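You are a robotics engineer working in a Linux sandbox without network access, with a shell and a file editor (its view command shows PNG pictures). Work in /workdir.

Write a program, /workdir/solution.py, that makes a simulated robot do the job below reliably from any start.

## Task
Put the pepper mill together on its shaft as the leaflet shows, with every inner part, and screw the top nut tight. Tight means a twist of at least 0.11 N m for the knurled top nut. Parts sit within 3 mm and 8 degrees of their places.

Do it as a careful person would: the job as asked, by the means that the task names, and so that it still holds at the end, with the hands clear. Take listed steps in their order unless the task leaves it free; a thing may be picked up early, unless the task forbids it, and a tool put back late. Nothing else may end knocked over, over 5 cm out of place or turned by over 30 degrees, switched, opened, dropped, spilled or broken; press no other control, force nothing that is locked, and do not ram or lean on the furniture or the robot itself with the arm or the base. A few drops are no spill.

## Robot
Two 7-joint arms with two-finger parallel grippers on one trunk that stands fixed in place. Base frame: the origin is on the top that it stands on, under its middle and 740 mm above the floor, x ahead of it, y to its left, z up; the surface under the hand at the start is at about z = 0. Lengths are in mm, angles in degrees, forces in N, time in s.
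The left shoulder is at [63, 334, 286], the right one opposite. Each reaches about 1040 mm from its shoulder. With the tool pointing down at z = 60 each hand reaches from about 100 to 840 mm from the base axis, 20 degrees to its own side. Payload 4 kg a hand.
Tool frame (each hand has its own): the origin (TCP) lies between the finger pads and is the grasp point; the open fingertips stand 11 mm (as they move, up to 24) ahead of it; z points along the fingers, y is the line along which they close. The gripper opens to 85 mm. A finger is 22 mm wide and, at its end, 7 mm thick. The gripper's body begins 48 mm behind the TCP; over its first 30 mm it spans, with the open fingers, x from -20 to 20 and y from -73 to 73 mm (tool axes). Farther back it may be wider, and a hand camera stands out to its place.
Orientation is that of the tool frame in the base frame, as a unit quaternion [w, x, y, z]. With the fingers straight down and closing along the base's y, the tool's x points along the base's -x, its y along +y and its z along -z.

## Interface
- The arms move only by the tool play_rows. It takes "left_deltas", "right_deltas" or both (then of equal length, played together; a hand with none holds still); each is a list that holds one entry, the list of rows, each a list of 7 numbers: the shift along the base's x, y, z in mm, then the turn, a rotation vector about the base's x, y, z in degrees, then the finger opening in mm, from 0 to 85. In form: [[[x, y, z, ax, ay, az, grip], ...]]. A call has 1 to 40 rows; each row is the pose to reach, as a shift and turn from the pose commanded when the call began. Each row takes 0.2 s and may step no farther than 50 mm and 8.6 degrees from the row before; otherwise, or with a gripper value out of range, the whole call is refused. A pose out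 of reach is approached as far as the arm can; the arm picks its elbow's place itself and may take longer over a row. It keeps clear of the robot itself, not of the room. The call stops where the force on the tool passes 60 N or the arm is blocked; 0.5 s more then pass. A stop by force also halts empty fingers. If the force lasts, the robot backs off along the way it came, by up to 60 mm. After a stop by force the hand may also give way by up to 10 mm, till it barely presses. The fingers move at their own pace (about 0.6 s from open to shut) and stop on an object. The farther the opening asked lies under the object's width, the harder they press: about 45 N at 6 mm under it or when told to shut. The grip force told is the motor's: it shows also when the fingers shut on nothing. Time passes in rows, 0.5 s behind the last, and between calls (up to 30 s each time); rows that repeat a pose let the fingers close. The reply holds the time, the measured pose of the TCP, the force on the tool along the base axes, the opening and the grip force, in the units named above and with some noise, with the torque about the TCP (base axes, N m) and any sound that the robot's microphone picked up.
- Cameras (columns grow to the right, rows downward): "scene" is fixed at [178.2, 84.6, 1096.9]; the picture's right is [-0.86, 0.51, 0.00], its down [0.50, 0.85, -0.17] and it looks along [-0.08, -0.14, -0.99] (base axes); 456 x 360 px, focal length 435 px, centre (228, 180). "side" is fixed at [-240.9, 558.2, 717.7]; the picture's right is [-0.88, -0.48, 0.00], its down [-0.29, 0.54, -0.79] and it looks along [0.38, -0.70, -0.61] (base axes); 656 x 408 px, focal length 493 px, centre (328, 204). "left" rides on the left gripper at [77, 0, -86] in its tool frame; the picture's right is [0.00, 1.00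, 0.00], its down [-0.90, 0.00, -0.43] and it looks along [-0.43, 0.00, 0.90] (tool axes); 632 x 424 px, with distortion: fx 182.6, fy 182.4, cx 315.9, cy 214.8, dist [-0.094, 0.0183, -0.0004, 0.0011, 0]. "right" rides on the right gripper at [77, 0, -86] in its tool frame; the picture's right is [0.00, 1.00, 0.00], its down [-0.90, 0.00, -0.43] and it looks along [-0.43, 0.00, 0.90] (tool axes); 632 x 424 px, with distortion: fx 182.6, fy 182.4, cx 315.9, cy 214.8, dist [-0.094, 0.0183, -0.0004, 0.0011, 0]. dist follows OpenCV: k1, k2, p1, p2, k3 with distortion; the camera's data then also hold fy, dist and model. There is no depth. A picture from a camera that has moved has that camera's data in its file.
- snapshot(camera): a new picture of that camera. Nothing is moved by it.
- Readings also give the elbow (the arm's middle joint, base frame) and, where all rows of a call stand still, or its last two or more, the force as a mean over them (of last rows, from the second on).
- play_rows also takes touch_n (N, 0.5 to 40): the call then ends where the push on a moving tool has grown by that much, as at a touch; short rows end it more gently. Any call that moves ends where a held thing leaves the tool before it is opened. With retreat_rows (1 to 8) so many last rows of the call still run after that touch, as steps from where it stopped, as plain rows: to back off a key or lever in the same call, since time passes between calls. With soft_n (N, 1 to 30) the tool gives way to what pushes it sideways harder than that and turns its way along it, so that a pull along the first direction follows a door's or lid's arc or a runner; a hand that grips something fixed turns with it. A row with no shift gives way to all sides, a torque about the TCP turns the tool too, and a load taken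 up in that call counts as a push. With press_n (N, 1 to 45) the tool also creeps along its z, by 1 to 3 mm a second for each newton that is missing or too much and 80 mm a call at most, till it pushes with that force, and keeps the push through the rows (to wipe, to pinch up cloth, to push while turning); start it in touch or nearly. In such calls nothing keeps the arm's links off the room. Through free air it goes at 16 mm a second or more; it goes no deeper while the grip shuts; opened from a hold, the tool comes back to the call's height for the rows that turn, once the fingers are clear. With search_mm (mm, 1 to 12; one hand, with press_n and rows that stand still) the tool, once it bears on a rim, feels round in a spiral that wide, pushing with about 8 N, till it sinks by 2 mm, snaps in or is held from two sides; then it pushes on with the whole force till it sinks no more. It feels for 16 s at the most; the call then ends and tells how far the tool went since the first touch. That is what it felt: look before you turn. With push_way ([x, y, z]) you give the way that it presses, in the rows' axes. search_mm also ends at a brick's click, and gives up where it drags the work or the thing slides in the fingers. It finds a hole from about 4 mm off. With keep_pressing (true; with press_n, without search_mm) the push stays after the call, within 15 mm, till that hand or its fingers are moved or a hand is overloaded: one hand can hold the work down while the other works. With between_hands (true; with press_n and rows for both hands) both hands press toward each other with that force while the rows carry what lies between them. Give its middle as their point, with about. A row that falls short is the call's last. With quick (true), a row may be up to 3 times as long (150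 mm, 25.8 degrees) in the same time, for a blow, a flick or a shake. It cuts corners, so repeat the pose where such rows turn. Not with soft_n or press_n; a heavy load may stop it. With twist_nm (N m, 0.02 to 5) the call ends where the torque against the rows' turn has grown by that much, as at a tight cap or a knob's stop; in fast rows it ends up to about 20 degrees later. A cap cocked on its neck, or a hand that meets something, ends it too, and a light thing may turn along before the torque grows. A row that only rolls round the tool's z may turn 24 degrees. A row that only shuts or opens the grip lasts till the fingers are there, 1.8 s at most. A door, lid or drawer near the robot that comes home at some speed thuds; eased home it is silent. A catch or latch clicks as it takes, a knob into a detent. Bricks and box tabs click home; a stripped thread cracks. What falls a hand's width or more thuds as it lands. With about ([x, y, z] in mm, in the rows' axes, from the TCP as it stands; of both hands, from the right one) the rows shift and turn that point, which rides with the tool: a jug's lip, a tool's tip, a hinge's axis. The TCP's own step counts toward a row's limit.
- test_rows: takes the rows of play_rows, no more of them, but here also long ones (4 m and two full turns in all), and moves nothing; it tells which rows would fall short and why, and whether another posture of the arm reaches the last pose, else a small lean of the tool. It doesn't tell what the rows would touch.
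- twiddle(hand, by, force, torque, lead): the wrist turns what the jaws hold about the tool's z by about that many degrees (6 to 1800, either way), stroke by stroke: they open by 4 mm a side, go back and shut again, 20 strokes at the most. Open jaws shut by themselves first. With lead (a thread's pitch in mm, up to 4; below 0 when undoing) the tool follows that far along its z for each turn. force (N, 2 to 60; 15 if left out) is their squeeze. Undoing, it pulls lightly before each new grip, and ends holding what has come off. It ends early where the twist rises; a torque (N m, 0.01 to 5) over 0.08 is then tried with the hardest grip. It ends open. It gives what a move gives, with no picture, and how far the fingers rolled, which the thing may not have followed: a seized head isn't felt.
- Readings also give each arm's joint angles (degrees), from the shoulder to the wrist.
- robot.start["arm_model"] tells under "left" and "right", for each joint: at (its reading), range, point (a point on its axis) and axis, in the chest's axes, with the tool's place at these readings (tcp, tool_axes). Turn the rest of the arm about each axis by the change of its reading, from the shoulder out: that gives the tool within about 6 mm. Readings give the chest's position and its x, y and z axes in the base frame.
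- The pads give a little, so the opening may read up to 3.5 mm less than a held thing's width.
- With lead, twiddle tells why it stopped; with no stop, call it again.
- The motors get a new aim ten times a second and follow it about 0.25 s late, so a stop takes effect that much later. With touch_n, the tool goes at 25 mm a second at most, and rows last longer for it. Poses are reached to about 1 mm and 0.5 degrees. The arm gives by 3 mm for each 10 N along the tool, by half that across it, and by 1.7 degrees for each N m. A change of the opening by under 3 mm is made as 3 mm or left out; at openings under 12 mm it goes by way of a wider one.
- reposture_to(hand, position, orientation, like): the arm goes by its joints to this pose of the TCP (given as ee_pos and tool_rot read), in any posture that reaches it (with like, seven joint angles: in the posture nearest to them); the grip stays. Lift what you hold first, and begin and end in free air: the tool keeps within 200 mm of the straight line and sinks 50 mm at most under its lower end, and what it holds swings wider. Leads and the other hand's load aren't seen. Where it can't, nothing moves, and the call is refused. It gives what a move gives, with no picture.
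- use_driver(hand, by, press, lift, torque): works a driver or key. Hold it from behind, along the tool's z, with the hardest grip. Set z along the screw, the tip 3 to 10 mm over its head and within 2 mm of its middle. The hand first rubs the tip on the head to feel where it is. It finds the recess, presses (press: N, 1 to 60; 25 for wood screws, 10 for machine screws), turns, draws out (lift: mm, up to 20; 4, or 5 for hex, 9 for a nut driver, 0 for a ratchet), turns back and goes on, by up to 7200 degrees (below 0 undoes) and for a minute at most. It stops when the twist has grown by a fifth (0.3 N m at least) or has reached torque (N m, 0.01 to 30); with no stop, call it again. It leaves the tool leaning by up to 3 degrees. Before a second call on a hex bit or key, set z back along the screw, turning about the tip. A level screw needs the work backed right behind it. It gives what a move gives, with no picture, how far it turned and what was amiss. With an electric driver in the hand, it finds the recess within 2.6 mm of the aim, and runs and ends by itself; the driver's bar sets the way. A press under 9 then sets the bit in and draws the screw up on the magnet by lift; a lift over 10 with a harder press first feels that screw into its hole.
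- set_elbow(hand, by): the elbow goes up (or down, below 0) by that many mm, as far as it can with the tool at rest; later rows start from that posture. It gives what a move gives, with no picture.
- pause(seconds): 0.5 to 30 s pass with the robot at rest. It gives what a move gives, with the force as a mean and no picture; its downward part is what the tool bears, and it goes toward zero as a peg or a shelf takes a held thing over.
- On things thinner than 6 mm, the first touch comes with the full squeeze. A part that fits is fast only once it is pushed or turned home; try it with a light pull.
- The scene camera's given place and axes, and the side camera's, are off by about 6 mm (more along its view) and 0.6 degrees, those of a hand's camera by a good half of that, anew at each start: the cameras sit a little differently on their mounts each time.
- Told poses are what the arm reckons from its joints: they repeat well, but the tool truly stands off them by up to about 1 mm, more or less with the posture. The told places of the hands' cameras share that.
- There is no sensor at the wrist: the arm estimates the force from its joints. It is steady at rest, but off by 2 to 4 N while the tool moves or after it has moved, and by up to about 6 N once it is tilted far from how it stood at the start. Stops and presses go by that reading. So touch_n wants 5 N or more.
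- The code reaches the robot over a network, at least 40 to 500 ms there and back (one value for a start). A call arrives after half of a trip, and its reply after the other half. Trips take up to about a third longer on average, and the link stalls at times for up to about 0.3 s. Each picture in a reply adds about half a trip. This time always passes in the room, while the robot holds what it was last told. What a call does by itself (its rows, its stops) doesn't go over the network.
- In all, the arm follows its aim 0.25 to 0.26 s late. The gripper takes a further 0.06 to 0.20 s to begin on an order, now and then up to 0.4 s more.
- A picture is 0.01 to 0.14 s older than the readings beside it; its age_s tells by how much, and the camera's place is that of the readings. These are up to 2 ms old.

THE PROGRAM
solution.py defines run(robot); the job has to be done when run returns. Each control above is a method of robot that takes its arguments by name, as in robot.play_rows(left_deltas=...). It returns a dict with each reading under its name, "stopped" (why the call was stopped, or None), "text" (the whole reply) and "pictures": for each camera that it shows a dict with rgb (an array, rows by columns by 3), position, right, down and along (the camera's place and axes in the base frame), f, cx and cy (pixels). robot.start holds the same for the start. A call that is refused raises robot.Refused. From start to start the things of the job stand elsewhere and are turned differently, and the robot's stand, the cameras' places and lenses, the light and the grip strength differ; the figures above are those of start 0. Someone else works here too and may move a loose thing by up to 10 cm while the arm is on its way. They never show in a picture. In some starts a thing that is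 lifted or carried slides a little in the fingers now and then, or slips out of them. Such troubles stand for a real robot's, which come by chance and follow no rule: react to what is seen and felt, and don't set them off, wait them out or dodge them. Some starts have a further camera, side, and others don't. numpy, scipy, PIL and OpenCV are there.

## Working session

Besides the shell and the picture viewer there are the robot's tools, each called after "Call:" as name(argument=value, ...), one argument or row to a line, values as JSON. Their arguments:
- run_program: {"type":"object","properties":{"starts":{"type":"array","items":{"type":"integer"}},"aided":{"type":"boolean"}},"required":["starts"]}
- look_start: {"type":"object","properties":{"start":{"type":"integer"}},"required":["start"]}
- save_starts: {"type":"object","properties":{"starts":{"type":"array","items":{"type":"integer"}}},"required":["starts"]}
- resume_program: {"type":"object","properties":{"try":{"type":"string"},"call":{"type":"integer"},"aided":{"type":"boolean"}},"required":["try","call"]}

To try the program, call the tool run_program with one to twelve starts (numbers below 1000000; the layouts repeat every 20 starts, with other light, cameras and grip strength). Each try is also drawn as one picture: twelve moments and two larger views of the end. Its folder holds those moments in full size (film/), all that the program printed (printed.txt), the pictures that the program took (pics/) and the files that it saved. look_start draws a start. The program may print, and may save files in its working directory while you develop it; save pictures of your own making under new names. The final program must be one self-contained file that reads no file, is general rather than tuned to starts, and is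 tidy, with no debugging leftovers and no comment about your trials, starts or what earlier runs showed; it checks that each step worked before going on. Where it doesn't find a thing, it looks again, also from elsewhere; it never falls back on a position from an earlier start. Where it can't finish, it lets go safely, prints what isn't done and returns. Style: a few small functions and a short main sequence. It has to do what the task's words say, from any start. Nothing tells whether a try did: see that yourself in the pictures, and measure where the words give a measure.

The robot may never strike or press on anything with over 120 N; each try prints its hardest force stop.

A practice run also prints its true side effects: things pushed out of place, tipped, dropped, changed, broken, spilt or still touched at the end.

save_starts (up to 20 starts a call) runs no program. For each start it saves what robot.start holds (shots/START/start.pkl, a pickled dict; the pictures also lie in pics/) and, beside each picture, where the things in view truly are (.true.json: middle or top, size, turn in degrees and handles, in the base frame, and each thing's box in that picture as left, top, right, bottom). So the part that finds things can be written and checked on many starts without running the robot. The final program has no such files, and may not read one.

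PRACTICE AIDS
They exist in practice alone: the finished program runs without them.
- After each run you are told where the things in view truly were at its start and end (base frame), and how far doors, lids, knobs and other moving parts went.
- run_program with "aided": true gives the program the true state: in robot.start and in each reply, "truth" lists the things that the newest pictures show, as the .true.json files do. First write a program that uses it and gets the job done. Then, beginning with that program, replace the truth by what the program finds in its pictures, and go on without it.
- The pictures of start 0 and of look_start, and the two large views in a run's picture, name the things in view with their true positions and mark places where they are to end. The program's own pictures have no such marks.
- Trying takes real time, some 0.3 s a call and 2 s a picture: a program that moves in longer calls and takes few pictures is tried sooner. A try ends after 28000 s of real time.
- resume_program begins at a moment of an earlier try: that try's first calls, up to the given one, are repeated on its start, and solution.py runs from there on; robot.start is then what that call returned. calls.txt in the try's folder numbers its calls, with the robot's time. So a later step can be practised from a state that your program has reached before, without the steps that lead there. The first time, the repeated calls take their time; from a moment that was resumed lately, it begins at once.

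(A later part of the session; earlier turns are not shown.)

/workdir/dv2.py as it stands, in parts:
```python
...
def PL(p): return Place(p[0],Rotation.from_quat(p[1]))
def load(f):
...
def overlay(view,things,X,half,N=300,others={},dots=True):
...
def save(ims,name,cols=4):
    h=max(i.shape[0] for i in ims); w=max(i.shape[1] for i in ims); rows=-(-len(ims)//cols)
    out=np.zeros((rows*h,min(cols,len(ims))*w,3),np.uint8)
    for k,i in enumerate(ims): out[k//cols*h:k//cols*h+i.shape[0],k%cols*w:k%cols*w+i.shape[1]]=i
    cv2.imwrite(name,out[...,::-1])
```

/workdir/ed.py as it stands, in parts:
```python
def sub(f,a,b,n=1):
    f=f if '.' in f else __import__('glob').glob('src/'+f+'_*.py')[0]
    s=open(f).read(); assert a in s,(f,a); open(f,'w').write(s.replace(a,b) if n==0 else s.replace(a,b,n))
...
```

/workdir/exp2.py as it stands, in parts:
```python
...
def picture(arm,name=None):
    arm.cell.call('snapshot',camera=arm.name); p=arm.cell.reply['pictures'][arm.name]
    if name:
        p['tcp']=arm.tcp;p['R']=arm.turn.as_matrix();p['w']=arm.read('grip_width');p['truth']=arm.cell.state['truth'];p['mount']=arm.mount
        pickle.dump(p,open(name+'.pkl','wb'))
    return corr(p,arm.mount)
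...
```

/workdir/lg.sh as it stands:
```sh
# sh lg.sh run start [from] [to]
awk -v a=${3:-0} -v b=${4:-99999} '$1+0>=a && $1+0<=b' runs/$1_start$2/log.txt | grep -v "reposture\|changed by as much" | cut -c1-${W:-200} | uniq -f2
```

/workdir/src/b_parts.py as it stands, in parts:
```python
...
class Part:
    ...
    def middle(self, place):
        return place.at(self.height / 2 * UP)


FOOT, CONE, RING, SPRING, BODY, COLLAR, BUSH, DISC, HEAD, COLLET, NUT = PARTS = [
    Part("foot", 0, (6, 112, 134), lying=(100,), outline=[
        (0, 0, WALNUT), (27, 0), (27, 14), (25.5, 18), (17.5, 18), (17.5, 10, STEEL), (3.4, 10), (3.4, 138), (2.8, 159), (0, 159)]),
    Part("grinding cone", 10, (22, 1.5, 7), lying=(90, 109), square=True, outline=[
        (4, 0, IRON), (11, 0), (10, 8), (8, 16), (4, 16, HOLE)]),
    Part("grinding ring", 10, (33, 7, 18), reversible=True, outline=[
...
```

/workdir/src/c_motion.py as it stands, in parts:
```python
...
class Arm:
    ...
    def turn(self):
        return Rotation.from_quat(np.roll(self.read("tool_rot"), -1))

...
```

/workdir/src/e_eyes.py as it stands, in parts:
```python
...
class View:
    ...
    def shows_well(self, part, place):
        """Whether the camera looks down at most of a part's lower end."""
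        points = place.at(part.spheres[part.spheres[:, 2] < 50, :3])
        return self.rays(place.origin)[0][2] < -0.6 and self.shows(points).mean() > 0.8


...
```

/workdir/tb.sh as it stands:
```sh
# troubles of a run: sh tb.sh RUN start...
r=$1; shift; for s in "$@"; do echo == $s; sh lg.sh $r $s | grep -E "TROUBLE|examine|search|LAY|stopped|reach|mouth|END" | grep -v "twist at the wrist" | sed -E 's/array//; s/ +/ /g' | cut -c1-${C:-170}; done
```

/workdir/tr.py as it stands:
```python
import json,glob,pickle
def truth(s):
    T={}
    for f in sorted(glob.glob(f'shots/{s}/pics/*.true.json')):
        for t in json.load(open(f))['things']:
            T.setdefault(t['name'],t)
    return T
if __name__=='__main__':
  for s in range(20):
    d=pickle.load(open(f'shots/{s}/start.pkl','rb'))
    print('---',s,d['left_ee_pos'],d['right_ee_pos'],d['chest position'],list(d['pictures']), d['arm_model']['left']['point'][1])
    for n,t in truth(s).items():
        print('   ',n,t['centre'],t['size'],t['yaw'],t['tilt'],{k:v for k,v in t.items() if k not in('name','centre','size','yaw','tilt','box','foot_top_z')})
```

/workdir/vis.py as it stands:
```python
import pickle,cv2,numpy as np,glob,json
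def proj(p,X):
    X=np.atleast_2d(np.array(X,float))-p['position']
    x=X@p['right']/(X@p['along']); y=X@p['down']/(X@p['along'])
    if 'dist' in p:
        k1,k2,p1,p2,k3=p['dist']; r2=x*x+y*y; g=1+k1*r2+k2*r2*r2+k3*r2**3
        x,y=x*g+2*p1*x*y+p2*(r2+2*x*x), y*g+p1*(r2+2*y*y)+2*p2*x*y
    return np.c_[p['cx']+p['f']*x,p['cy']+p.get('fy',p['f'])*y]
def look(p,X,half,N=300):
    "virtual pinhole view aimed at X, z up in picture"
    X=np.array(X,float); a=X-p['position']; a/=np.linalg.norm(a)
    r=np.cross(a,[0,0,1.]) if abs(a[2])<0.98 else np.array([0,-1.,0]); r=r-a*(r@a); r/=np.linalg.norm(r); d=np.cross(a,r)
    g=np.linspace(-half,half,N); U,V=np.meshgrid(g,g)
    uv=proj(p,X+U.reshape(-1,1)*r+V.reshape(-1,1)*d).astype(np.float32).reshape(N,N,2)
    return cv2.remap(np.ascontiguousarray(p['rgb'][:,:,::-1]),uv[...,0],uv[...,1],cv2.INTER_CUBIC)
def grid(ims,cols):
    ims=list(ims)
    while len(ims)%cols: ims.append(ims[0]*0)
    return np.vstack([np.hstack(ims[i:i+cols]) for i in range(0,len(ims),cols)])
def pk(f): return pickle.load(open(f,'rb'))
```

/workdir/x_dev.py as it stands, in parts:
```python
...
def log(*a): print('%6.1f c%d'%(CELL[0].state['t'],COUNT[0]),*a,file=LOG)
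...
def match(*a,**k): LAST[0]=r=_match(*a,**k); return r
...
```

```bash
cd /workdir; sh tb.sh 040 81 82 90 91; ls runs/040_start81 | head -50
```

```text
== 81
 162.5 c54 TROUBLE in put_down : the grinding cone slipped out of the fingers
 162.5 c54 search ['grinding cone'] [133. 76.1 75.9]
 199.6 c68 examine cone [ 87.6 103.5 0. ] tilt 0 -> (([ 86.1, 104.6, 8. ]), 0, 0) q 1.71 [cone true [ 88. 103. 8.] z0 tilt 0 yaw -149]
 246.6 c87 search ['grinding cone'] [245. -15.8 -0.1]
 283.7 c100 examine cone [244. -14.4 0. ] tilt 0 -> (([243.6, -13.8, 8. ]), 0, 0) q 1.38 [cone true [244. -14. 8.] z0 tilt 0 yaw 151]
 383.0 c150 TROUBLE in view_mill : the grinding ring slipped out of the fingers
 383.0 c150 search ['grinding ring'] [ 108.6 -141.6 194.2]
 401.9 c162 examine ring [ 96.5 -188.3 0. ] tilt 0 -> (([ 95.6, -188.4, 9. ]), 0, 0) q -0.59 [ring true [155. 22. 9.] z0 tilt 0 yaw 18 old]
 435.6 c177 search ['grinding ring'] [244.7 -15.7 -0.2]
 455.4 c188 examine ring [244.5 -15.6 0. ] tilt 0 -> (([244.4, -15.2, 9. ]), 0, 0) q -0.20 [ring true [155. 22. 9.] z0 tilt 0 yaw 18 old]
 540.3 c230 TROUBLE in put_down : the spring slipped out of the fingers
 540.3 c230 search ['spring'] [241.1 132.1 75.3]
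 584.3 c245 examine spring [206.3 190.7 6.5] tilt 90 -> (([214.2, 193.4, 6.5]), 90, 15) q 1.91 [spring true [215. 193. 7.] z-2 tilt 90 yaw 107]
 634.9 c269 search ['spring'] [245.8 -17.6 1.8]
 680.2 c286 examine spring [245.2 -18.7 0. ] tilt 0 -> (([244.6, -18.9, 9. ]), 0, 0) q 0.44 [spring true [246. -20. 9.] z0 tilt 180 yaw -124]
 750.4 c329 TROUBLE in view_mill : the body slipped out of the fingers
 750.4 c329 search ['body'] [ 120.1 -104.5 152.5]
 806.4 c358 examine body [336.9 67.2 26.6] tilt 92 -> (([357.9, 26.5, 25. ]), 92, -62) q 2.81 [body true [359. 26. 25.] z-12 tilt 92 yaw 32]
 831.4 c370 TROUBLE in put_down : the head slipped out of the fingers
 831.4 c370 search ['head'] [228.2 11.8 49. ]
 854.7 c383 examine head [219.3 42.4 0. ] tilt 0 -> (([219. , 41.9, 20. ]), 0, 0) q 1.58 [head true [221. 42. 20.] z0 tilt 0 yaw -106]
 886.5 c398 search ['head'] [215.4 14.8 0.3]
 905.7 c409 examine head [215.5 16. 0. ] tilt 0 -> (([215.4, 16. , 20. ]), 0, 0) q 1.60 [head true [217. 16. 20.] z0 tilt 0 yaw -106]
 905.7 c409 TROUBLE in advance : the body lies where no hand can take it
 905.7 c409 search ['body'] [336.8 67. 26.6]
 930.2 c421 examine body [336.6 67. 26.6] tilt 92 -> (([357.9, 26.4, 25. ]), 92, -62) q 2.80 [body true [359. 26. 25.] z-12 tilt 92 yaw 32]
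 966.2 c439 search ['head'] [230.7 0. 0.8]
 987.3 c450 examine head [230. 1. 0.] tilt 0 -> (([229.8, 1. , 20. ]), 0, 0) q 1.57 [head true [231. 1. 20.] z0 tilt 0 yaw -91]
 987.3 c450 TROUBLE in advance : the body lies where no hand can take it
 987.3 c450 search ['body'] [336.4 67.1 26.6]
1013.1 c462 examine body [336.6 67.2 26.6] tilt 92 -> (([358. , 26.6, 25. ]), 92, -62) q 2.83 [body true [359. 26. 25.] z-12 tilt 92 yaw 32]
1050.0 c480 search ['head'] [229.8 15.6 0.3]
1069.2 c491 examine head [229.7 16. 0. ] tilt 0 -> (([229.1, 16.2, 20. ]), 0, 0) q 1.59 [head true [231. 16. 20.] z0 tilt 0 yaw -46]
1069.2 c491 TROUBLE in advance : the body lies where no hand can take it
1069.2 c491 search ['body'] [336.8 67. 26.6]
1103.1 c504 examine body [336.7 67.1 26.6] tilt 92 -> (([358.3, 26.5, 25. ]), 92, -62) q 2.73 [body true [359. 26. 25.] z-12 tilt 92 yaw 32]
1137.3 c520 search ['head'] [230.2 0. 0.1]
1157.6 c531 examine head [229.5 0.4 0. ] tilt 0 -> (([229.7, 0.1, 20. ]), 0, 0) q 1.55 [head true [230. 0. 20.] z0 tilt 0 yaw -76]
1157.6 c531 TROUBLE in advance : the body lies where no hand can take it
1157.6 c531 search ['body'] [336.9 66.3 26.6]
1182.6 c543 examine body [336.9 66.5 26.6] tilt 92 -> (([358.5, 25.9, 25. ]), 92, -62) q 2.75 [body true [359. 26. 25.] z-12 tilt 92 yaw 32]
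1230.2 c562 search ['head'] [229.9 -0.2 0.2]
1250.9 c573 examine head [229.7 1. 0. ] tilt 0 -> (([228.8, 0.9, 20. ]), 0, 0) q 1.59 [head true [230. 0. 20.] z0 tilt 0 yaw -31]
1250.9 c573 TROUBLE in advance : the body lies where no hand can take it
1250.9 c573 search ['body'] [337. 67.4 26.6]
1283.3 c586 examine body [336.4 67. 26.6] tilt 92 -> (([358.2, 26.6, 25. ]), 92, -62) q 2.77 [body true [359. 26. 25.] z-12 tilt 92 yaw 32]
1315.8 c601 search ['head'] [199. 0.2 0.4]
1357.4 c614 examine head [198.7 1. 0. ] tilt 0 -> (([198.6, 1. , 20. ]), 0, 0) q 1.60 [head true [199. 1. 20.] z0 tilt 0 yaw -31]
1357.4 c614 TROUBLE in advance : the body lies where no hand can take it
1357.4 c614 search ['body'] [337.5 66.6 26.6]
1385.9 c627 examine body [337.1 66.7 26.6] tilt 92 -> (([358.3, 26.1, 25. ]), 92, -62) q 2.76 [body true [359. 26. 25.] z-12 tilt 92 yaw 32]
1385.9 c627 TROUBLE in advance : the body lies where no hand can take it
1385.9 c627 search ['body'] [336.7 66.7 26.6]
1426.8 c641 examine body [336.8 67.2 26.6] tilt 92 -> (([358.2, 26.4, 25. ]), 92, -62) q 2.76 [body true [359. 26. 25.] z-12 tilt 92 yaw 32]
1435.6 c643 END cpu 160
== 82
 163.5 c55 TROUBLE in put_down : the foot slipped out of the fingers
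 163.5 c55 search ['foot'] [214.2 31.3 51.6]
 198.2 c70 examine foot [176.2 98.8 0. ] tilt 0 -> (([174.4, 99.1, 79.5]), 0, 0) q -2.84 [foot true [153. 94. 84.] z-4 tilt 19 yaw 57]
 232.8 c86 TROUBLE in view_mill : the grinding cone slipped out of the fingers
 232.8 c86 search ['grinding cone'] [195.7 62.5 171.9]
 262.9 c99 examine cone [192.1 -1.6 16. ] tilt 180 -> (([191.8, -2.5, 8. ]), 180, 0) q 1.08 [cone true [192. -2. 8.] z0 tilt 180 yaw 81]
 311.7 c118 search ['grinding cone'] [200.3 -0.2 16.1]
 335.9 c129 examine cone [199.6 0.7 16. ] tilt 180 -> (([198.4, 0.4, 8. ]), 180, 0) q 1.23 [cone true [200. 0. 8.] z0 tilt 180 yaw 155]
 387.8 c153 search ['grinding cone'] [246.5 7.5 11.7]
 438.8 c170 examine cone [245.3 9.2 11. ] tilt 90 -> (([242. , 0.3, 11. ]), 90, -106) q 2.56 [cone true [243. 1. 11.] z-2 tilt 90 yaw -15]
 491.0 c190 search ['grinding cone'] [ 144.6 -137. 5. ]
 522.6 c201 examine cone [ 146.2 -135.7 0. ] tilt 0 -> (([ 145.1, -135.5, 8. ]), 0, 0) q 1.12 [cone true [ 146. -137. 8.] z0 tilt 0 yaw -114]
 551.1 c219 TROUBLE in follow : the foot has moved
1069.1 c509 END cpu 111
== 90
 153.3 c57 TROUBLE in view_mill : the grinding cone slipped out of the fingers
 153.3 c57 search ['grinding cone'] [210.2 179. 158.6]
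 192.2 c71 examine cone [212.8 149.6 11. ] tilt 90 -> (([218.3, 155.2, 11. ]), 90, 44) q 2.58 [cone true [219. 154. 11.] z-2 tilt 90 yaw -47]
 223.2 c86 search ['grinding cone'] [287.2 -11.9 5.2]
 247.2 c97 examine cone [287.3 -10.5 0. ] tilt 0 -> (([286.8, -10.6, 8. ]), 0, 0) q 1.03 [cone true [287. -11. 8.] z0 tilt 0 yaw -59]
 329.1 c139 TROUBLE in put_down : the grinding ring slipped out of the fingers
 329.1 c139 search ['grinding ring'] [241.8 -27.7 80.4]
 355.5 c153 examine ring [234.2 -94.3 0. ] tilt 0 -> (([234.9, -92.8, 9. ]), 0, 0) q -0.68 [ring true [233. -93. 9.] z0 tilt 0 yaw -45]
 467.0 c216 TROUBLE in view_mill : the body slipped out of the fingers
 467.0 c216 search ['body'] [225.7 188. 175.7]
 489.0 c227 examine body [550. 152. 26.6] tilt 92 -> (([556.3, 197.9, 25. ]), 92, 81) q 2.63 [body true [555. 197. 27.] z-13 tilt 94 yaw -13]
 528.1 c240 TROUBLE in put_down : the foot slipped out of the fingers
 528.1 c240 search ['foot'] [236.1 4.1 140.4]
 549.8 c251 examine foot [259.8 21.7 30.4] tilt 100 -> (([302.8, -44.3, 16.6]), 100, -57) q 0.64 [foot true [302. -45. 16.] z-35 tilt 99 yaw 42]
 579.9 c269 examine body [ 436.8 -173.5 26.6] tilt 92 -> None q 0.39 [body true [555. 197. 27.] z-13 tilt 94 yaw -13]
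 686.9 c312 examine body [545.8 240.6 26.6] tilt 92 -> (([556.7, 198.1, 25. ]), 92, 81) q 2.59 [body true [555. 197. 27.] z-13 tilt 94 yaw -13]
 771.7 c342 TROUBLE in put_down : the collet slipped out of the fingers
 771.7 c342 search ['collet'] [250.6 -48.3 76.4]
 804.4 c356 examine collet [ 269.1 -116. 8. ] tilt 180 -> (([ 268.4, -114.6, 4. ]), 180, 0) q 1.80 [collet true [341. -69. 4.] z0 tilt 0 yaw -11 old]
 818.0 c364 examine body [ 425. -156.7 26.6] tilt 92 -> None q 0.67 [body true [555. 197. 27.] z-13 tilt 94 yaw -13 old]
 854.5 c381 examine body [560. 242.9 26.6] tilt 92 -> (([556.5, 198. , 25. ]), 92, 81) q 2.67 [body true [555. 197. 27.] z-13 tilt 94 yaw -13 old]
 900.0 c399 search ['foot'] [235.6 -34.7 5.6]
 936.2 c413 examine foot [252.6 -51. 0. ] tilt 0 -> (([252.7, -51.3, 79.5]), 0, 0) q -3.75 [foot true [302. -45. 16.] z-35 tilt 99 yaw 42 old]
 949.9 c421 examine body [ 437.1 -155.2 26.6] tilt 92 -> (([ 441.6, -194.4, 25. ]), 92, -90) q 1.01 [body true [555. 197. 27.] z-13 tilt 94 yaw -13 old]
 949.9 c421 TROUBLE in advance : the body lies where no hand can take it
 949.9 c421 search ['body'] [ 441.6 -148.5 26.6]
1102.5 c484 examine body [547.7 239.4 26.6] tilt 92 -> (([555.1, 199.5, 25. ]), 92, 81) q 2.62 [body true [555. 197. 27.] z-13 tilt 94 yaw -13 old]
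1102.5 c484 TROUBLE in advance : the body lies where no hand can take it
1102.5 c484 search ['body'] [547.9 154.1 26.6]
1121.4 c493 examine body [549.4 152.3 26.6] tilt 92 -> (([556.6, 197.8, 25. ]), 92, 81) q 2.61 [body true [555. 197. 27.] z-13 tilt 94 yaw -13 old]
1121.4 c493 TROUBLE in advance : the body lies where no hand can take it
1121.4 c493 search ['body'] [549.4 152.4 26.6]
1134.7 c501 examine body [549.1 153. 26.6] tilt 92 -> (([556.5, 197.7, 25. ]), 92, 81) q 2.60 [body true [555. 197. 27.] z-13 tilt 94 yaw -13 old]
1134.7 c501 TROUBLE in advance : the body lies where no hand can take it
1134.7 c501 search ['body'] [549.3 152.3 26.6]
1148.9 c509 examine body [549.3 153. 26.6] tilt 92 -> (([556.3, 197.8, 25. ]), 92, 81) q 2.61 [body true [555. 197. 27.] z-13 tilt 94 yaw -13 old]
1148.9 c509 TROUBLE in advance : the body lies where no hand can take it
1148.9 c509 search ['body'] [549.1 152.4 26.6]
1162.5 c517 examine body [549.4 152.7 26.6] tilt 92 -> (([556.5, 197.8, 25. ]), 92, 81) q 2.62 [body true [555. 197. 27.] z-13 tilt 94 yaw -13 old]
1162.5 c517 TROUBLE in advance : the body lies where no hand can take it
1162.5 c517 search ['body'] [549.3 152.4 26.6]
1176.4 c525 examine body [549.2 152.6 26.6] tilt 92 -> (([556.6, 197.9, 25. ]), 92, 81) q 2.57 [body true [555. 197. 27.] z-13 tilt 94 yaw -13 old]
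1176.4 c525 TROUBLE in advance : the body lies where no hand can take it
1176.4 c525 search ['body'] [549.4 152.5 26.6]
1189.9 c533 examine body [549.1 152.6 26.6] tilt 92 -> (([556.7, 197.8, 25. ]), 92, 81) q 2.51 [body true [555. 197. 27.] z-13 tilt 94 yaw -13 old]
1189.9 c533 TROUBLE in advance : the body lies where no hand can take it
1189.9 c533 search ['body'] [549.5 152.4 26.6]
1203.4 c541 examine body [549.3 152.9 26.6] tilt 92 -> (([556.4, 197.9, 25. ]), 92, 81) q 2.59 [body true [555. 197. 27.] z-13 tilt 94 yaw -13 old]
1203.4 c541 TROUBLE in advance : the body lies where no hand can take it
1211.7 c542 END cpu 161
== 91
 292.1 c125 TROUBLE in put_down : the spring slipped out of the fingers
 292.1 c125 search ['spring'] [ 99.7 -16.3 186.6]
 320.3 c138 examine spring [ 82.5 -118.7 0. ] tilt 0 -> (([ 82.1, -118.3, 9. ]), 0, 0) q 0.97 [spring true [ 84. -118. 9.] z0 tilt 0 yaw 66]
 396.8 c181 TROUBLE in view_mill : the body slipped out of the fingers
 396.8 c181 search ['body'] [ 227.1 -188.5 127.9]
 436.3 c197 examine body [ 247.6 -246.5 0. ] tilt 0 -> None q -3.13 [body true [ 302. -215. 46.] z0 tilt 0 yaw -90]
 492.4 c219 examine body [ 301.3 -215.5 0. ] tilt 0 -> (([ 301.5, -215.7, 46. ]), 0, 0) q -1.59 [body true [ 302. -215. 46.] z0 tilt 0 yaw -90]
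 787.0 c370 TROUBLE in view_mill : the head slipped out of the fingers
 787.0 c370 search ['head'] [122.4 22.8 170.9]
 831.5 c386 examine head [179.5 47.8 0. ] tilt 0 -> (([177.9, 47.5, 20. ]), 0, 0) q 1.68 [head true [179. 48. 20.] z0 tilt 0 yaw 146]
1000.5 c477 TROUBLE in follow : the top nut is gone from its place
1000.5 c477 search ['top nut'] [ 162.4 -433.7 0. ]
1055.6 c491 examine nut [ 162.6 -433. 0. ] tilt 0 -> (([ 160.9, -433.5, 9. ]), 0, 0) q 1.28 [nut true [ 162. -434. 9.] z0 tilt 0 yaw -112]
1064.6 c495 TROUBLE in follow : the top nut is gone from its place
1064.6 c495 search ['top nut'] [ 160.9 -433.5 0. ]
1118.9 c509 examine nut [ 162.5 -433.1 0. ] tilt 0 -> (([ 161. , -433.7, 9. ]), 0, 0) q 1.18 [nut true [ 162. -434. 9.] z0 tilt 0 yaw -112]
1127.5 c513 TROUBLE in follow : the top nut is gone from its place
1127.5 c513 search ['top nut'] [ 161. -433.7 0. ]
1194.4 c531 examine nut [ 162.9 -432.9 0. ] tilt 0 -> (([ 161.4, -433.8, 9. ]), 0, 0) q 1.21 [nut true [ 162. -434. 9.] z0 tilt 0 yaw -112]
1203.4 c535 TROUBLE in follow : the top nut is gone from its place
1203.4 c535 search ['top nut'] [ 161.4 -433.8 0. ]
1266.3 c551 examine nut [ 162.9 -433.1 0. ] tilt 0 -> (([ 161.3, -433.5, 9. ]), 0, 0) q 1.24 [nut true [ 162. -434. 9.] z0 tilt 0 yaw -112]
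1275.5 c555 TROUBLE in follow : the top nut is gone from its place
1275.5 c555 search ['top nut'] [ 161.3 -433.5 0. ]
1347.0 c573 examine nut [ 163.1 -433.1 0. ] tilt 0 -> (([ 161.2, -433.8, 9. ]), 0, 0) q 1.23 [nut true [ 162. -434. 9.] z0 tilt 0 yaw -112]
1380.5 c589 search ['top nut'] [ 154.5 -119.5 -0.4]
1411.5 c600 examine nut [ 154.5 -119.8 0. ] tilt 0 -> (([ 153.7, -120.2, 9. ]), 0, 0) q 0.69 [nut true [ 155. -120. 9.] z0 tilt 0 yaw -169]
1483.9 c634 END cpu 130
calls.txt
ck.pkl
film
film.png
log.txt
pics
printed.txt
solution.py
v0020_survey.pkl
v0028_sweep.pkl
v0035_sweep.pkl
v0042_sweep.pkl
v0052_sweep.pkl
v0060_sweep.pkl
v0067_sweep.pkl
v0077_sweep.pkl
v0084_sweep.pkl
v0092_sweep.pkl
v0102_sweep.pkl
v0110_sweep.pkl
v0115_sweep.pkl
v0148_approach.pkl
v0151_approach.pkl
v0168_search.pkl
v0170_search.pkl
v0192_examine.pkl
v0199_examine.pkl
v0219_approach.pkl
v0221_approach.pkl
v0248_search.pkl
v0250_search.pkl
v0267_examine.pkl
v0283_examine.pkl
v0300_approach.pkl
v0303_approach.pkl
v0309_take.pkl
v0314_view_mill.pkl
v0361_view_mill.pkl
v0367_approach.pkl
v0370_approach.pkl
v0376_take.pkl
v0387_search.pkl
v0390_search.pkl
v0396_examine.pkl
v0401_examine.pkl
v0410_approach.pkl
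v0413_approach.pkl
v0437_search.pkl
v0440_search.pkl
v0446_examine.pkl
```

```bash
cd /workdir && cat src/e_eyes.py; cat mock.py dv2.py
```

```text
# ---------------------------------------------------------------- seeing

def unit(vectors):
    return vectors / np.linalg.norm(vectors, axis=-1, keepdims=True)


def around(profile, angles):
    """Points or directions (radius, height), turned about the z axis."""
    return np.stack([profile[..., 0] * np.cos(angles), profile[..., 0] * np.sin(angles), profile[..., 1] + 0 * angles], -1)


def first_hits(part, eye, rays):
    """How far along each ray the part is met; all in the part's frame."""
    (r0, z0), (b, a), (x, y, z) = part.corners.T, part.sides.T, rays.T[..., None]
    g, h = b * (eye[2] - z0) + a * r0, b * z
    dd, od, oo = x * x + y * y, eye[0] * x + eye[1] * y, eye[:2] @ eye[:2]
    root = np.sqrt(np.abs(a * a * (od * od - dd * oo) + dd * g * g - 2 * od * g * h + oo * h * h))
    t = (g * h - a * a * od - a * root) / (a * a * dd - h * h + 1e-12)
    r, z = np.hypot(eye[0] + t * x, eye[1] + t * y) - r0, eye[2] + t * z - z0
    on = (np.abs(r * a - z * b) < 0.01) & (np.abs((r * b + z * a) / (a * a + b * b) - 0.5) <= 0.5)
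    return np.where(on, t, np.inf).min(1)


@lru_cache(None)
def patches_of(part):
    """Small patches that cover a part: their middles, their normals (as long as their areas) and finishes."""
    areas = 2 * np.pi * (part.corners[:, 0] + part.sides[:, 0] / 2) * np.linalg.norm(part.sides, axis=1)
    ends, k = np.r_[0, np.cumsum(areas)], np.arange(1000) + 0.5
    side, share = np.divmod(np.interp(k / len(k) * ends[-1], ends, np.arange(len(ends))), 1)
    side, angles = side.astype(int), k * np.pi * (3 - np.sqrt(5))
    normals = around(unit(part.sides)[side, ::-1] * [1, -1], angles) * ends[-1] / len(k)
    return around(part.corners[side] + share[:, None] * part.sides[side], angles), normals, part.finishes[side]


def contours_of(part, eye):
    """Short pieces of a part's rims and of its outline as seen from eye: their middles and their spans."""
    way = unit(part.sides)
    sharp = ((way * np.roll(way, 1, 0)).sum(1) < 0.7) & (part.corners[:, 0] > 0)
    angles, rims = np.linspace(0, 2 * np.pi, 60, False), part.corners[sharp, None]
    points, spans = [around(rims, angles)], [around(rims * [angles[1], 0], angles + np.pi / 2)]
    for corner, side, (b, a) in zip(part.corners, part.sides, way):
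        cos = (a * corner[0] + b * (eye[2] - corner[1])) / (a * np.hypot(*eye[:2]) + 1e-9)
        if a > 0 and abs(cos) < 1:
            count = int(np.linalg.norm(side) / 2.5) + 1
            angles = np.arctan2(eye[1], eye[0]) + np.arccos(cos) * np.array([[1], [-1]]) + np.zeros(count)
            points.append(around(corner + np.outer((np.arange(count) + 0.5) / count, side) + [0.05, 0], angles))
            spans.append(around(side / count, angles))
    return [np.vstack([piece.reshape(-1, 3) for piece in pieces]) for pieces in (points, spans)]


def misfit(differences):
    """How badly colours with these differences agree."""
    return 0.5 * (differences * differences) @ SPREAD ** -2


def colours_against_table(rgb):
    """The warmth, greenness and brightness of each pixel against those of the bare table around it."""
    logs = np.log(rgb.astype(np.float32) + 10)
    blue = logs[..., 2] - logs[..., 0]
    colours = (logs - np.median(logs[blue >= np.percentile(blue, 80)], axis=0)) @ np.float32([[1, -0.5, 0], [0, 1, 1], [-1, -0.5, 0]])
    small, tint = cv2.resize(colours, None, fx=0.25, fy=0.25, interpolation=cv2.INTER_AREA), 0
    for _ in range(2):
        weight = np.exp(-2 * misfit(small - tint))[..., None]
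        sums = cv2.GaussianBlur(np.dstack([small * weight, weight]), None, 6)
        tint = sums[..., :3] / (sums[..., 3:] + 0.04)
    return colours - cv2.resize(tint, logs.shape[1::-1])


class View:
    """A picture, its camera, and spheres that cover what of the robot may be in its way."""

    def __init__(self, picture, blockers, mount=np.zeros(6)):
        self.picture, self.blockers, self.image = picture, blockers, colours_against_table(picture["rgb"])
        self.aim(mount)

    def aim(self, mount):
        """Corrects the camera's given place by a shift and a turn along its own axes."""
        axes = np.array([self.picture[name] for name in ("right", "down", "along")]).T
        self.eye = self.picture["position"] + axes @ mount[:3]
        self.axes = axes @ Rotation.from_rotvec(mount[3:], degrees=True).as_matrix()

    def pixels(self, points):
        x, y, z = np.moveaxis((points - self.eye) @ self.axes, -1, 0)
        x, y = x / np.maximum(z, 1), y / np.maximum(z, 1)
        k1, k2, p1, p2, k3 = self.picture.get("dist", np.zeros(5))
        r2 = np.minimum(x * x + y * y, 9)
        gain = 1 + r2 * (k1 + r2 * (k2 + r2 * k3)) + 2 * (p1 * y + p2 * x)
        f, fy = self.picture["f"], self.picture.get("fy", self.picture["f"])
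        return np.stack([self.picture["cx"] + f * (x * gain + p2 * r2), self.picture["cy"] + fy * (y * gain + p1 * r2)], -1)

    def colours(self, points):
        """The colours at a table of points; not numbers outside of the picture."""
        if not points.size:
            return points
        return cv2.remap(self.image, np.float32(self.pixels(points)), None, cv2.INTER_LINEAR, borderValue=[np.nan] * 3)

    def rays(self, points):
        """Directions and distances from the camera to points."""
        far = np.linalg.norm(points - self.eye, axis=-1)
        return (points - self.eye) / far[..., None], far

    def behind(self, points, spheres):
        """Which points lie behind one of the spheres."""
        (rays, far), (toward, near), radii = self.rays(points), self.rays(spheres[:, :3]), spheres[:, 3]
        cones = np.where(near > radii + 25, np.sqrt(np.abs(1 - (radii / near) ** 2)), 2)
        return ((rays @ toward.T > cones) & (far[:, None] > near - radii)).any(1)

    def shows(self, points, things=None):
        """Which points are in the picture, and hidden neither by the robot nor by the things."""
        size = np.array(self.image.shape[1::-1])
        shown = (np.abs(self.pixels(points) - size / 2) < size / 2 - 2).all(1)
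        shown[shown] = ~self.behind(points[shown], self.blockers)
        for part, place in (things or {}).items():
            rays, far = self.rays(points[shown])
            shown[shown] = first_hits(part, place.inverse().at(self.eye), rays @ place.turn.as_matrix()) > far - 0.5
        return shown

    def shows_well(self, part, place):
        """Whether the camera looks down at most of a part's lower end."""
        points = place.at(part.spheres[part.spheres[:, 2] < 50, :3])
        return self.rays(place.origin)[0][2] < -0.6 and self.shows(points).mean() > 0.8


class Sketch:
    """What a view should show of some things: shaded patches, pairs of points astride contours, and table around them."""

    def __init__(self, view, things, others, on_table):
        self.view, self.hiding = view, {**others, **things}
        self.add_patches(things)
        self.add_contours(things, on_table)
        self.size = self.areas.sum() + self.lengths.sum()

    def add_patches(self, things):
        rows = [(place.at(patches_of(part)[0]), place.turn.apply(patches_of(part)[1]), patches_of(part)[2])
                for part, place in things.items()]
        points, normals, finishes = map(np.concatenate, zip(*rows))
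        rays, far = self.view.rays(points)
        areas = -(rays * normals).sum(1) * (self.view.picture["f"] / far) ** 2
        seen = areas > 0
        seen[seen] = self.view.shows(points[seen], self.hiding)
        rays, normals, shades = rays[seen], unit(normals[seen]), FINISHES[finishes[seen]]
        upward = np.clip(0.5 + rays[:, 2] - 2 * (rays * normals).sum(1) * normals[:, 2], 0, 1)
        self.points, self.areas, self.evenness = points[seen], areas[seen], EVENNESS[finishes[seen]]
        self.shades = shades[:, 0] + np.float32(upward[:, None]) * (shades[:, 1] - shades[:, 0])

    def add_contours(self, things, on_table):
        view, rows = self.view, []
        for part, place in things.items():
            points, spans = contours_of(part, place.inverse().at(view.eye))
            rows.append((place.at(points), place.turn.apply(spans)))
        points, spans = map(np.concatenate, zip(*rows))
        seen = view.shows(points, self.hiding)
        points, (rays, far) = points[seen], view.rays(points[seen])
        across = np.cross(rays, spans[seen])
        pixel = unit(across) * far[:, None] / view.picture["f"]
        self.pairs = points + 0.7 * pixel, points - 0.7 * pixel
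        self.lengths = np.linalg.norm(across, axis=1) * view.picture["f"] / far
        halo = np.vstack([points + 2.5 * pixel, points - 2.5 * pixel])
        bores, beyond = np.array([(*part.middle(place), 5.0) for part, place in things.items()]), 3 * halo - 2 * view.eye
        bare = view.shows(beyond, self.hiding) & ~view.behind(beyond, bores) & on_table
        self.halo, self.halo_areas = halo[bare], 3 * np.tile(self.lengths, 2)[bare]

    def scores(self, shifts):
        """How much better than bare table the things explain the picture, at each of the shifts."""
        faces, halo, inner, outer = (self.view.colours(points + shifts[:, None]) for points in (self.points, self.halo, *self.pairs))
        terms = ((np.minimum(misfit(faces), 4) - np.minimum(misfit(faces - self.shades) * self.evenness, 6), self.areas),
                 (-np.clip(misfit(halo) - 1, 0, 3), self.halo_areas),
                 (10 * np.sqrt(np.linalg.norm(inner - outer, axis=-1)) - 3, self.lengths))
        return sum(np.nan_to_num(term) @ weights for term, weights in terms)


Match = namedtuple("Match", "shift score quality")


def match(views, things, reach, others=None, axes=np.eye(3)[:2], held=False):
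    """The shift along axes, within about reach, at which the things fit the views best; held ones tend to stay as they are."""
    sketches = [Sketch(view, things, others or {}, not held) for view in views]
    best, step, count, size = np.zeros(3), reach / 3, 3, sum(sketch.size for sketch in sketches) + 20
    while step > reach / 60:
        shifts = best + step * np.array(list(product(range(-count, count + 1), repeat=len(axes)))) @ axes
        scores = sum(sketch.scores(shifts) for sketch in sketches) - held * 0.04 * size * np.linalg.norm(shifts, axis=1)
        best, step, count = shifts[scores.argmax()], step / 2.5, 2
    return Match(best, scores.max(), scores.max() / size)


def floor_map(views, height=0, slack=0, known=()):
    """The views' vote on each point of GRID: -1 for bare table, 1 for something within slack that is not a known cylinder."""
    points, votes, weights = (GRID + height * UP).reshape(-1, 3), 0.0, 1e-9
    for view in views:
        rays, far = view.rays(points)
        shown = rays[:, 2] < -0.55
        shown[shown] = view.shows(points[shown]) & ~view.behind(points[shown], spheres_over(known))
        weight = (shown * rays[:, 2] ** 4 * (view.picture["f"] / far) ** 2).reshape(GRID.shape[:2])
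        stuff = (misfit(view.colours(GRID + height * UP)) > 2) & (weight > 0)
        near = cv2.distanceTransform(np.uint8(~stuff), cv2.DIST_L2, 5) * GRID_STEP <= slack
        votes, weights = votes + weight * (2 * near - 1), weights + weight
    return np.float32(votes / weights)


from dv2 import *
from tr import truth
def cell_of(k):
    c=Cell(Robot(k)); T=list(truth(k).values()); c.leaflet=None
    for t in T:
        if t['name']=='leaflet':
            R=Rotation.from_euler('z',t['yaw']+90,degrees=True); c.leaflet=Place(np.r_[t['centre'][:2],0]-R.apply([96,0,0]),R)
        for part in PARTS:
            if t['name'].split()[-1]==part.name.split()[-1] and abs(t['centre'][1])<480: c.places[part]=part.resting(np.array(t['centre'],float))
    if c.leaflet is None:
        R=Rotation.from_euler('z',175,degrees=True); c.leaflet=Place(np.array([-255,90,0])-R.apply([96,0,0]),R)
    for p in PARTS: c.places.setdefault(p,p.resting([-400,-400.]))
    c.edges=np.array([[1.,0,-300],[-1,0,-450]] if k%20==16 else [[1.,0,-700],[-1,0,-50]])
    for a in c.arms: c.state[a.name+'_joint angles']=a.rest
    return c
import pickle,sys,time,glob,os,numpy as np
exec(''.join(open(f).read() for f in ['src/a_head.py','src/b_parts.py','src/c_motion.py','src/d_cell.py','src/e_eyes.py','src/f_plans.py','src/g_finding.py']+sorted(glob.glob('src/h_*.py'))))
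from vis import pk,grid,look as zoom
np.set_printoptions(suppress=True,precision=2,linewidth=170)
BY={p.name:p for p in PARTS}
def PL(p): return Place(p[0],Rotation.from_quat(p[1]))
def load(f):
    d=pickle.load(open(f,'rb')); d['picture']['rgb']=cv2.imdecode(d['picture']['rgb'],1)
    v=View(d['picture'],d['blockers'],d['mount']); v.d=d; v.f=f
    v.places={BY[n]:PL(p) for n,p in d['places'].items()}
    v.true={}
    for t in d['truth'] or []:
        for part in PARTS:
            if t['name'].split()[-1]==part.name.split()[-1] and abs(t['centre'][1])<480: v.true[part]=t
    return v
def overlay(view,things,X,half,N=300,others={},dots=True):
    p=dict(view.picture); p['position']=view.eye; p['right'],p['down'],p['along']=view.axes.T
    im=zoom(p,X,half,N)[...,::-1]; im=np.ascontiguousarray((255*(im/255.)**0.7).astype(np.uint8)); a=unit(X-view.eye)
    if not things or not dots: return im
    sk=Sketch(view,things,others,True)
    r=np.cross(a,[0,0,1.]) if abs(a[2])<0.98 else np.array([0,-1.,0]); r=r-a*(r@a); r/=np.linalg.norm(r); d=np.cross(a,r)
    P=(sk.pairs[0]+sk.pairs[1])/2-view.eye; P=P/(P@a)[:,None]*np.linalg.norm(X-view.eye)
    for u,v in np.c_[P@r,P@d]/half*(N-1)/2+(N-1)/2: cv2.circle(im,(int(u*16),int(v*16)),10,(0,255,0),-1,cv2.LINE_AA,4)
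    return im
class Robot:
    class Refused(Exception): pass
    def __init__(s,k): s.start=pickle.load(open(f'shots/{k%20}/start.pkl','rb'))
def save(ims,name,cols=4):
    h=max(i.shape[0] for i in ims); w=max(i.shape[1] for i in ims); rows=-(-len(ims)//cols)
    out=np.zeros((rows*h,min(cols,len(ims))*w,3),np.uint8)
    for k,i in enumerate(ims): out[k//cols*h:k//cols*h+i.shape[0],k%cols*w:k%cols*w+i.shape[1]]=i
    cv2.imwrite(name,out[...,::-1])
```

```bash
cd /workdir && sh lg.sh 040 91 985 1066 | cut -c1-200; ls runs/040_start91 | grep -E "v(099|100|106)"; cat > t.py <<'E'
from dv2 import *
fs=sorted(glob.glob('runs/040_start91/v*approach*'))
fs=[f for f in fs if 990<int(f.split('/v')[1][:4])<1070]
ims=[]
for f in fs:
    v=load(f); pl=v.places[NUT]
    m=match([v],{NUT:pl},4); print(f,m,v.shows_well(NUT,pl),v.eye)
    ims.append(cv2.resize(v.picture['rgb'],(448,300)))
    ims.append(overlay(v,{NUT:pl},NUT.middle(pl),45))
save(ims,'a.png')
E
python3 t.py
```

```text
 989.7 c472   felt collet 144.1 seat 144
 989.7 c472 checked collet [collet true [146. -22. 148.] z144 tilt 0 yaw -108 old] [foot true [146. -23.  80.] z0 tilt 0 yaw 0 old]
 989.7 c472 take nut left score 22 lean 30 at [ 162.4 -433.7    0. ] tilt 0 -> put 0 flaw 3.3
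1000.5 c477 TROUBLE in follow : the top nut is gone from its place
1000.5 c477 search ['top nut'] [ 162.4 -433.7    0. ]
1055.6 c491 examine nut [ 162.6 -433.     0. ] tilt 0 -> (array([ 160.9, -433.5,    9. ]), 0, 0) q 1.28 [nut true [ 162. -434.    9.] z0 tilt 0 yaw -112]
1055.6 c491 found [('nut', 0, '[nut true [ 162. -434.    9.] z0 tilt 0 yaw -112]')]
1055.6 c491 take nut left score 21 lean 30 at [ 160.9 -433.5    0. ] tilt 0 -> put 0 flaw 3.3
1064.6 c495 TROUBLE in follow : the top nut is gone from its place
1064.6 c495 search ['top nut'] [ 160.9 -433.5    0. ]
v1000_approach.pkl
v1064_approach.pkl
runs/040_start91/v1000_approach.pkl Match(shift=array([-1.29, -1.12,  0.  ]), score=np.float64(-518.9537798055871), quality=np.float64(-2.890196508591974)) True [ 172.97 -422.16  336.82]
runs/040_start91/v1064_approach.pkl Match(shift=array([ 0.13, -1.42,  0.  ]), score=np.float64(-529.4687235561162), quality=np.float64(-2.931808415548586)) True [ 171.7  -423.    336.11]
```

View /workdir/a.png

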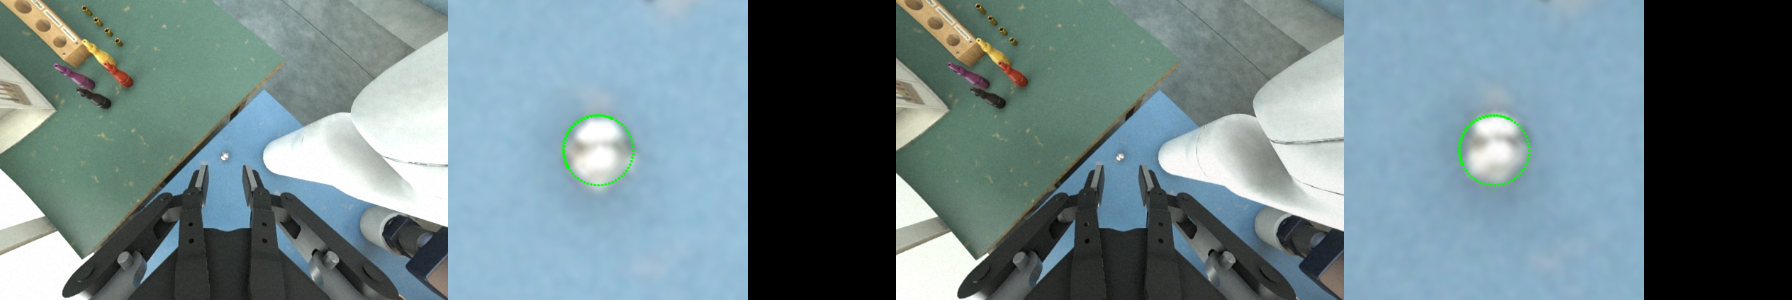

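```bash
cd /workdir && cat > t.py <<'E'
from dv2 import *
import random
fs=sorted(glob.glob('runs/03[2-7]_start*/v*.pkl')+glob.glob('runs/040_start*/v*.pkl'))
print(len(fs))
rows=[]
for f in fs:
    d=pickle.load(open(f,'rb')); rgb=cv2.imdecode(d['picture']['rgb'],1)[::3,::3]
    logs=np.log(rgb.astype(np.float32)+10); blue=logs[...,2]-logs[...,0]
    p=np.percentile(blue,[80,90,95,97,99])
    a=np.median(logs[blue>=p[0]],axis=0)
    b=np.median(logs[blue>=max(p[0],p[3]-0.15)],axis=0)
    rows.append((f,d['camera'],p,a,b))
pickle.dump(rows,open('set2.pkl','wb'))
E
time python3 t.py; cat > t.py <<'E'
import pickle,numpy as np,collections
np.set_printoptions(suppress=True,precision=2,linewidth=170)
rows=pickle.load(open('set2.pkl','rb'))
by=collections.defaultdict(list)
for r in rows: by[(r[0].split('/')[1],r[1])].append(r)
bad=[]
for k,rs in by.items():
    if k[1]=='scene': continue
    m=np.median([r[3][2]-r[3][0] for r in rs])
    for r in rs:
        ea,eb=r[3][2]-r[3][0]-m,r[4][2]-r[4][0]-m
        if abs(ea)>0.15 or abs(eb)>0.15: bad.append((r[0][5:],round(float(m),2),round(float(ea),2),round(float(eb),2),r[2]))
print(len(bad), sum(abs(b[2])>0.15 for b in bad), sum(abs(b[3])>0.15 for b in bad))
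for b in bad[::max(1,len(bad)//40)]: print(*b)
E
python3 t.py
```

```text
3836
9 9 1
034_start40/v1046_approach.pkl 0.55 -0.2 -0.01 [0.18 0.24 0.53 0.55 0.57]
034_start43/v1026_approach.pkl 0.58 -0.16 -0.03 [0.22 0.25 0.55 0.57 0.59]
040_start90/v0983_search.pkl 0.53 -0.25 -0.19 [0.13 0.29 0.36 0.39 0.53]
040_start91/v1000_approach.pkl 0.48 -0.26 -0.03 [0.15 0.34 0.46 0.48 0.49]
040_start91/v1064_approach.pkl 0.48 -0.25 -0.01 [0.15 0.33 0.46 0.48 0.5 ]
040_start91/v1127_approach.pkl 0.48 -0.24 -0.02 [0.15 0.34 0.46 0.48 0.5 ]
040_start91/v1203_approach.pkl 0.48 -0.24 -0.02 [0.15 0.33 0.46 0.48 0.5 ]
040_start91/v1275_approach.pkl 0.48 -0.25 -0.02 [0.15 0.34 0.46 0.48 0.5 ]
040_start91/v1355_approach.pkl 0.48 -0.17 -0.02 [0.15 0.28 0.47 0.48 0.5 ]
real	0m46.951s
user	0m29.547s
sys	0m2.700s
```

```bash
cd /workdir && cat ed.py && python3 - <<'E'
from ed import *
sub('e','''    colours = (logs - np.median(logs[blue >= np.percentile(blue, 80)], axis=0)) @ np.float32([[1, -0.5, 0], [0, 1, 1], [-1, -0.5, 0]])
''','''    table = np.median(logs[blue >= max(np.percentile(blue, [80, 98]) - [0, 0.15])], axis=0)
    colours = (logs - table) @ np.float32([[1, -0.5, 0], [0, 1, 1], [-1, -0.5, 0]])
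''')
E
cat > t.py <<'E'
from dv2 import *
ims=[]
for f in ['runs/040_start81/'+x for x in sorted(os.listdir('runs/040_start81')) if x.startswith(('v079','v080'))][:2]+['runs/040_start90/'+x for x in sorted(os.listdir('runs/040_start90')) if x.startswith(('v048','v111'))][:2]+['runs/040_start82/'+x for x in sorted(os.listdir('runs/040_start82')) if x.startswith(('v018','v019'))][:2]:
    v=load(f); print(f,v.d['leaflet'][0],PL(v.d['leaflet']).turn.as_euler('zyx',degrees=True)); ims.append(v.picture['rgb'])
save(ims,'a.png',3)
E
python3 t.py
```

```text
def sub(f,a,b,n=1):
    f=f if '.' in f else __import__('glob').glob('src/'+f+'_*.py')[0]
    s=open(f).read(); assert a in s,(f,a); open(f,'w').write(s.replace(a,b) if n==0 else s.replace(a,b,n))
def cut(f,a,b,new):
    f=__import__('glob').glob('src/'+f+'_*.py')[0]; s=open(f).read(); i=s.index(a); j=s.index(b,i) if b else len(s); open(f,'w').write(s[:i]+new+s[j:])
runs/040_start81/v0798_examine.pkl [390.  54.   0.] [ 2.  0. -0.]
runs/040_start81/v0806_examine.pkl [390.  54.   0.] [ 2.  0. -0.]
runs/040_start90/v0487_examine.pkl [399. -45.   0.] [ 3.5  0.  -0. ]
runs/040_start90/v0489_examine.pkl [399. -45.   0.] [ 3.5  0.  -0. ]
runs/040_start82/v0190_examine.pkl [357.  -6.   0.] [11.  0. -0.]
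runs/040_start82/v0198_examine.pkl [357.  -6.   0.] [11.  0. -0.]
```

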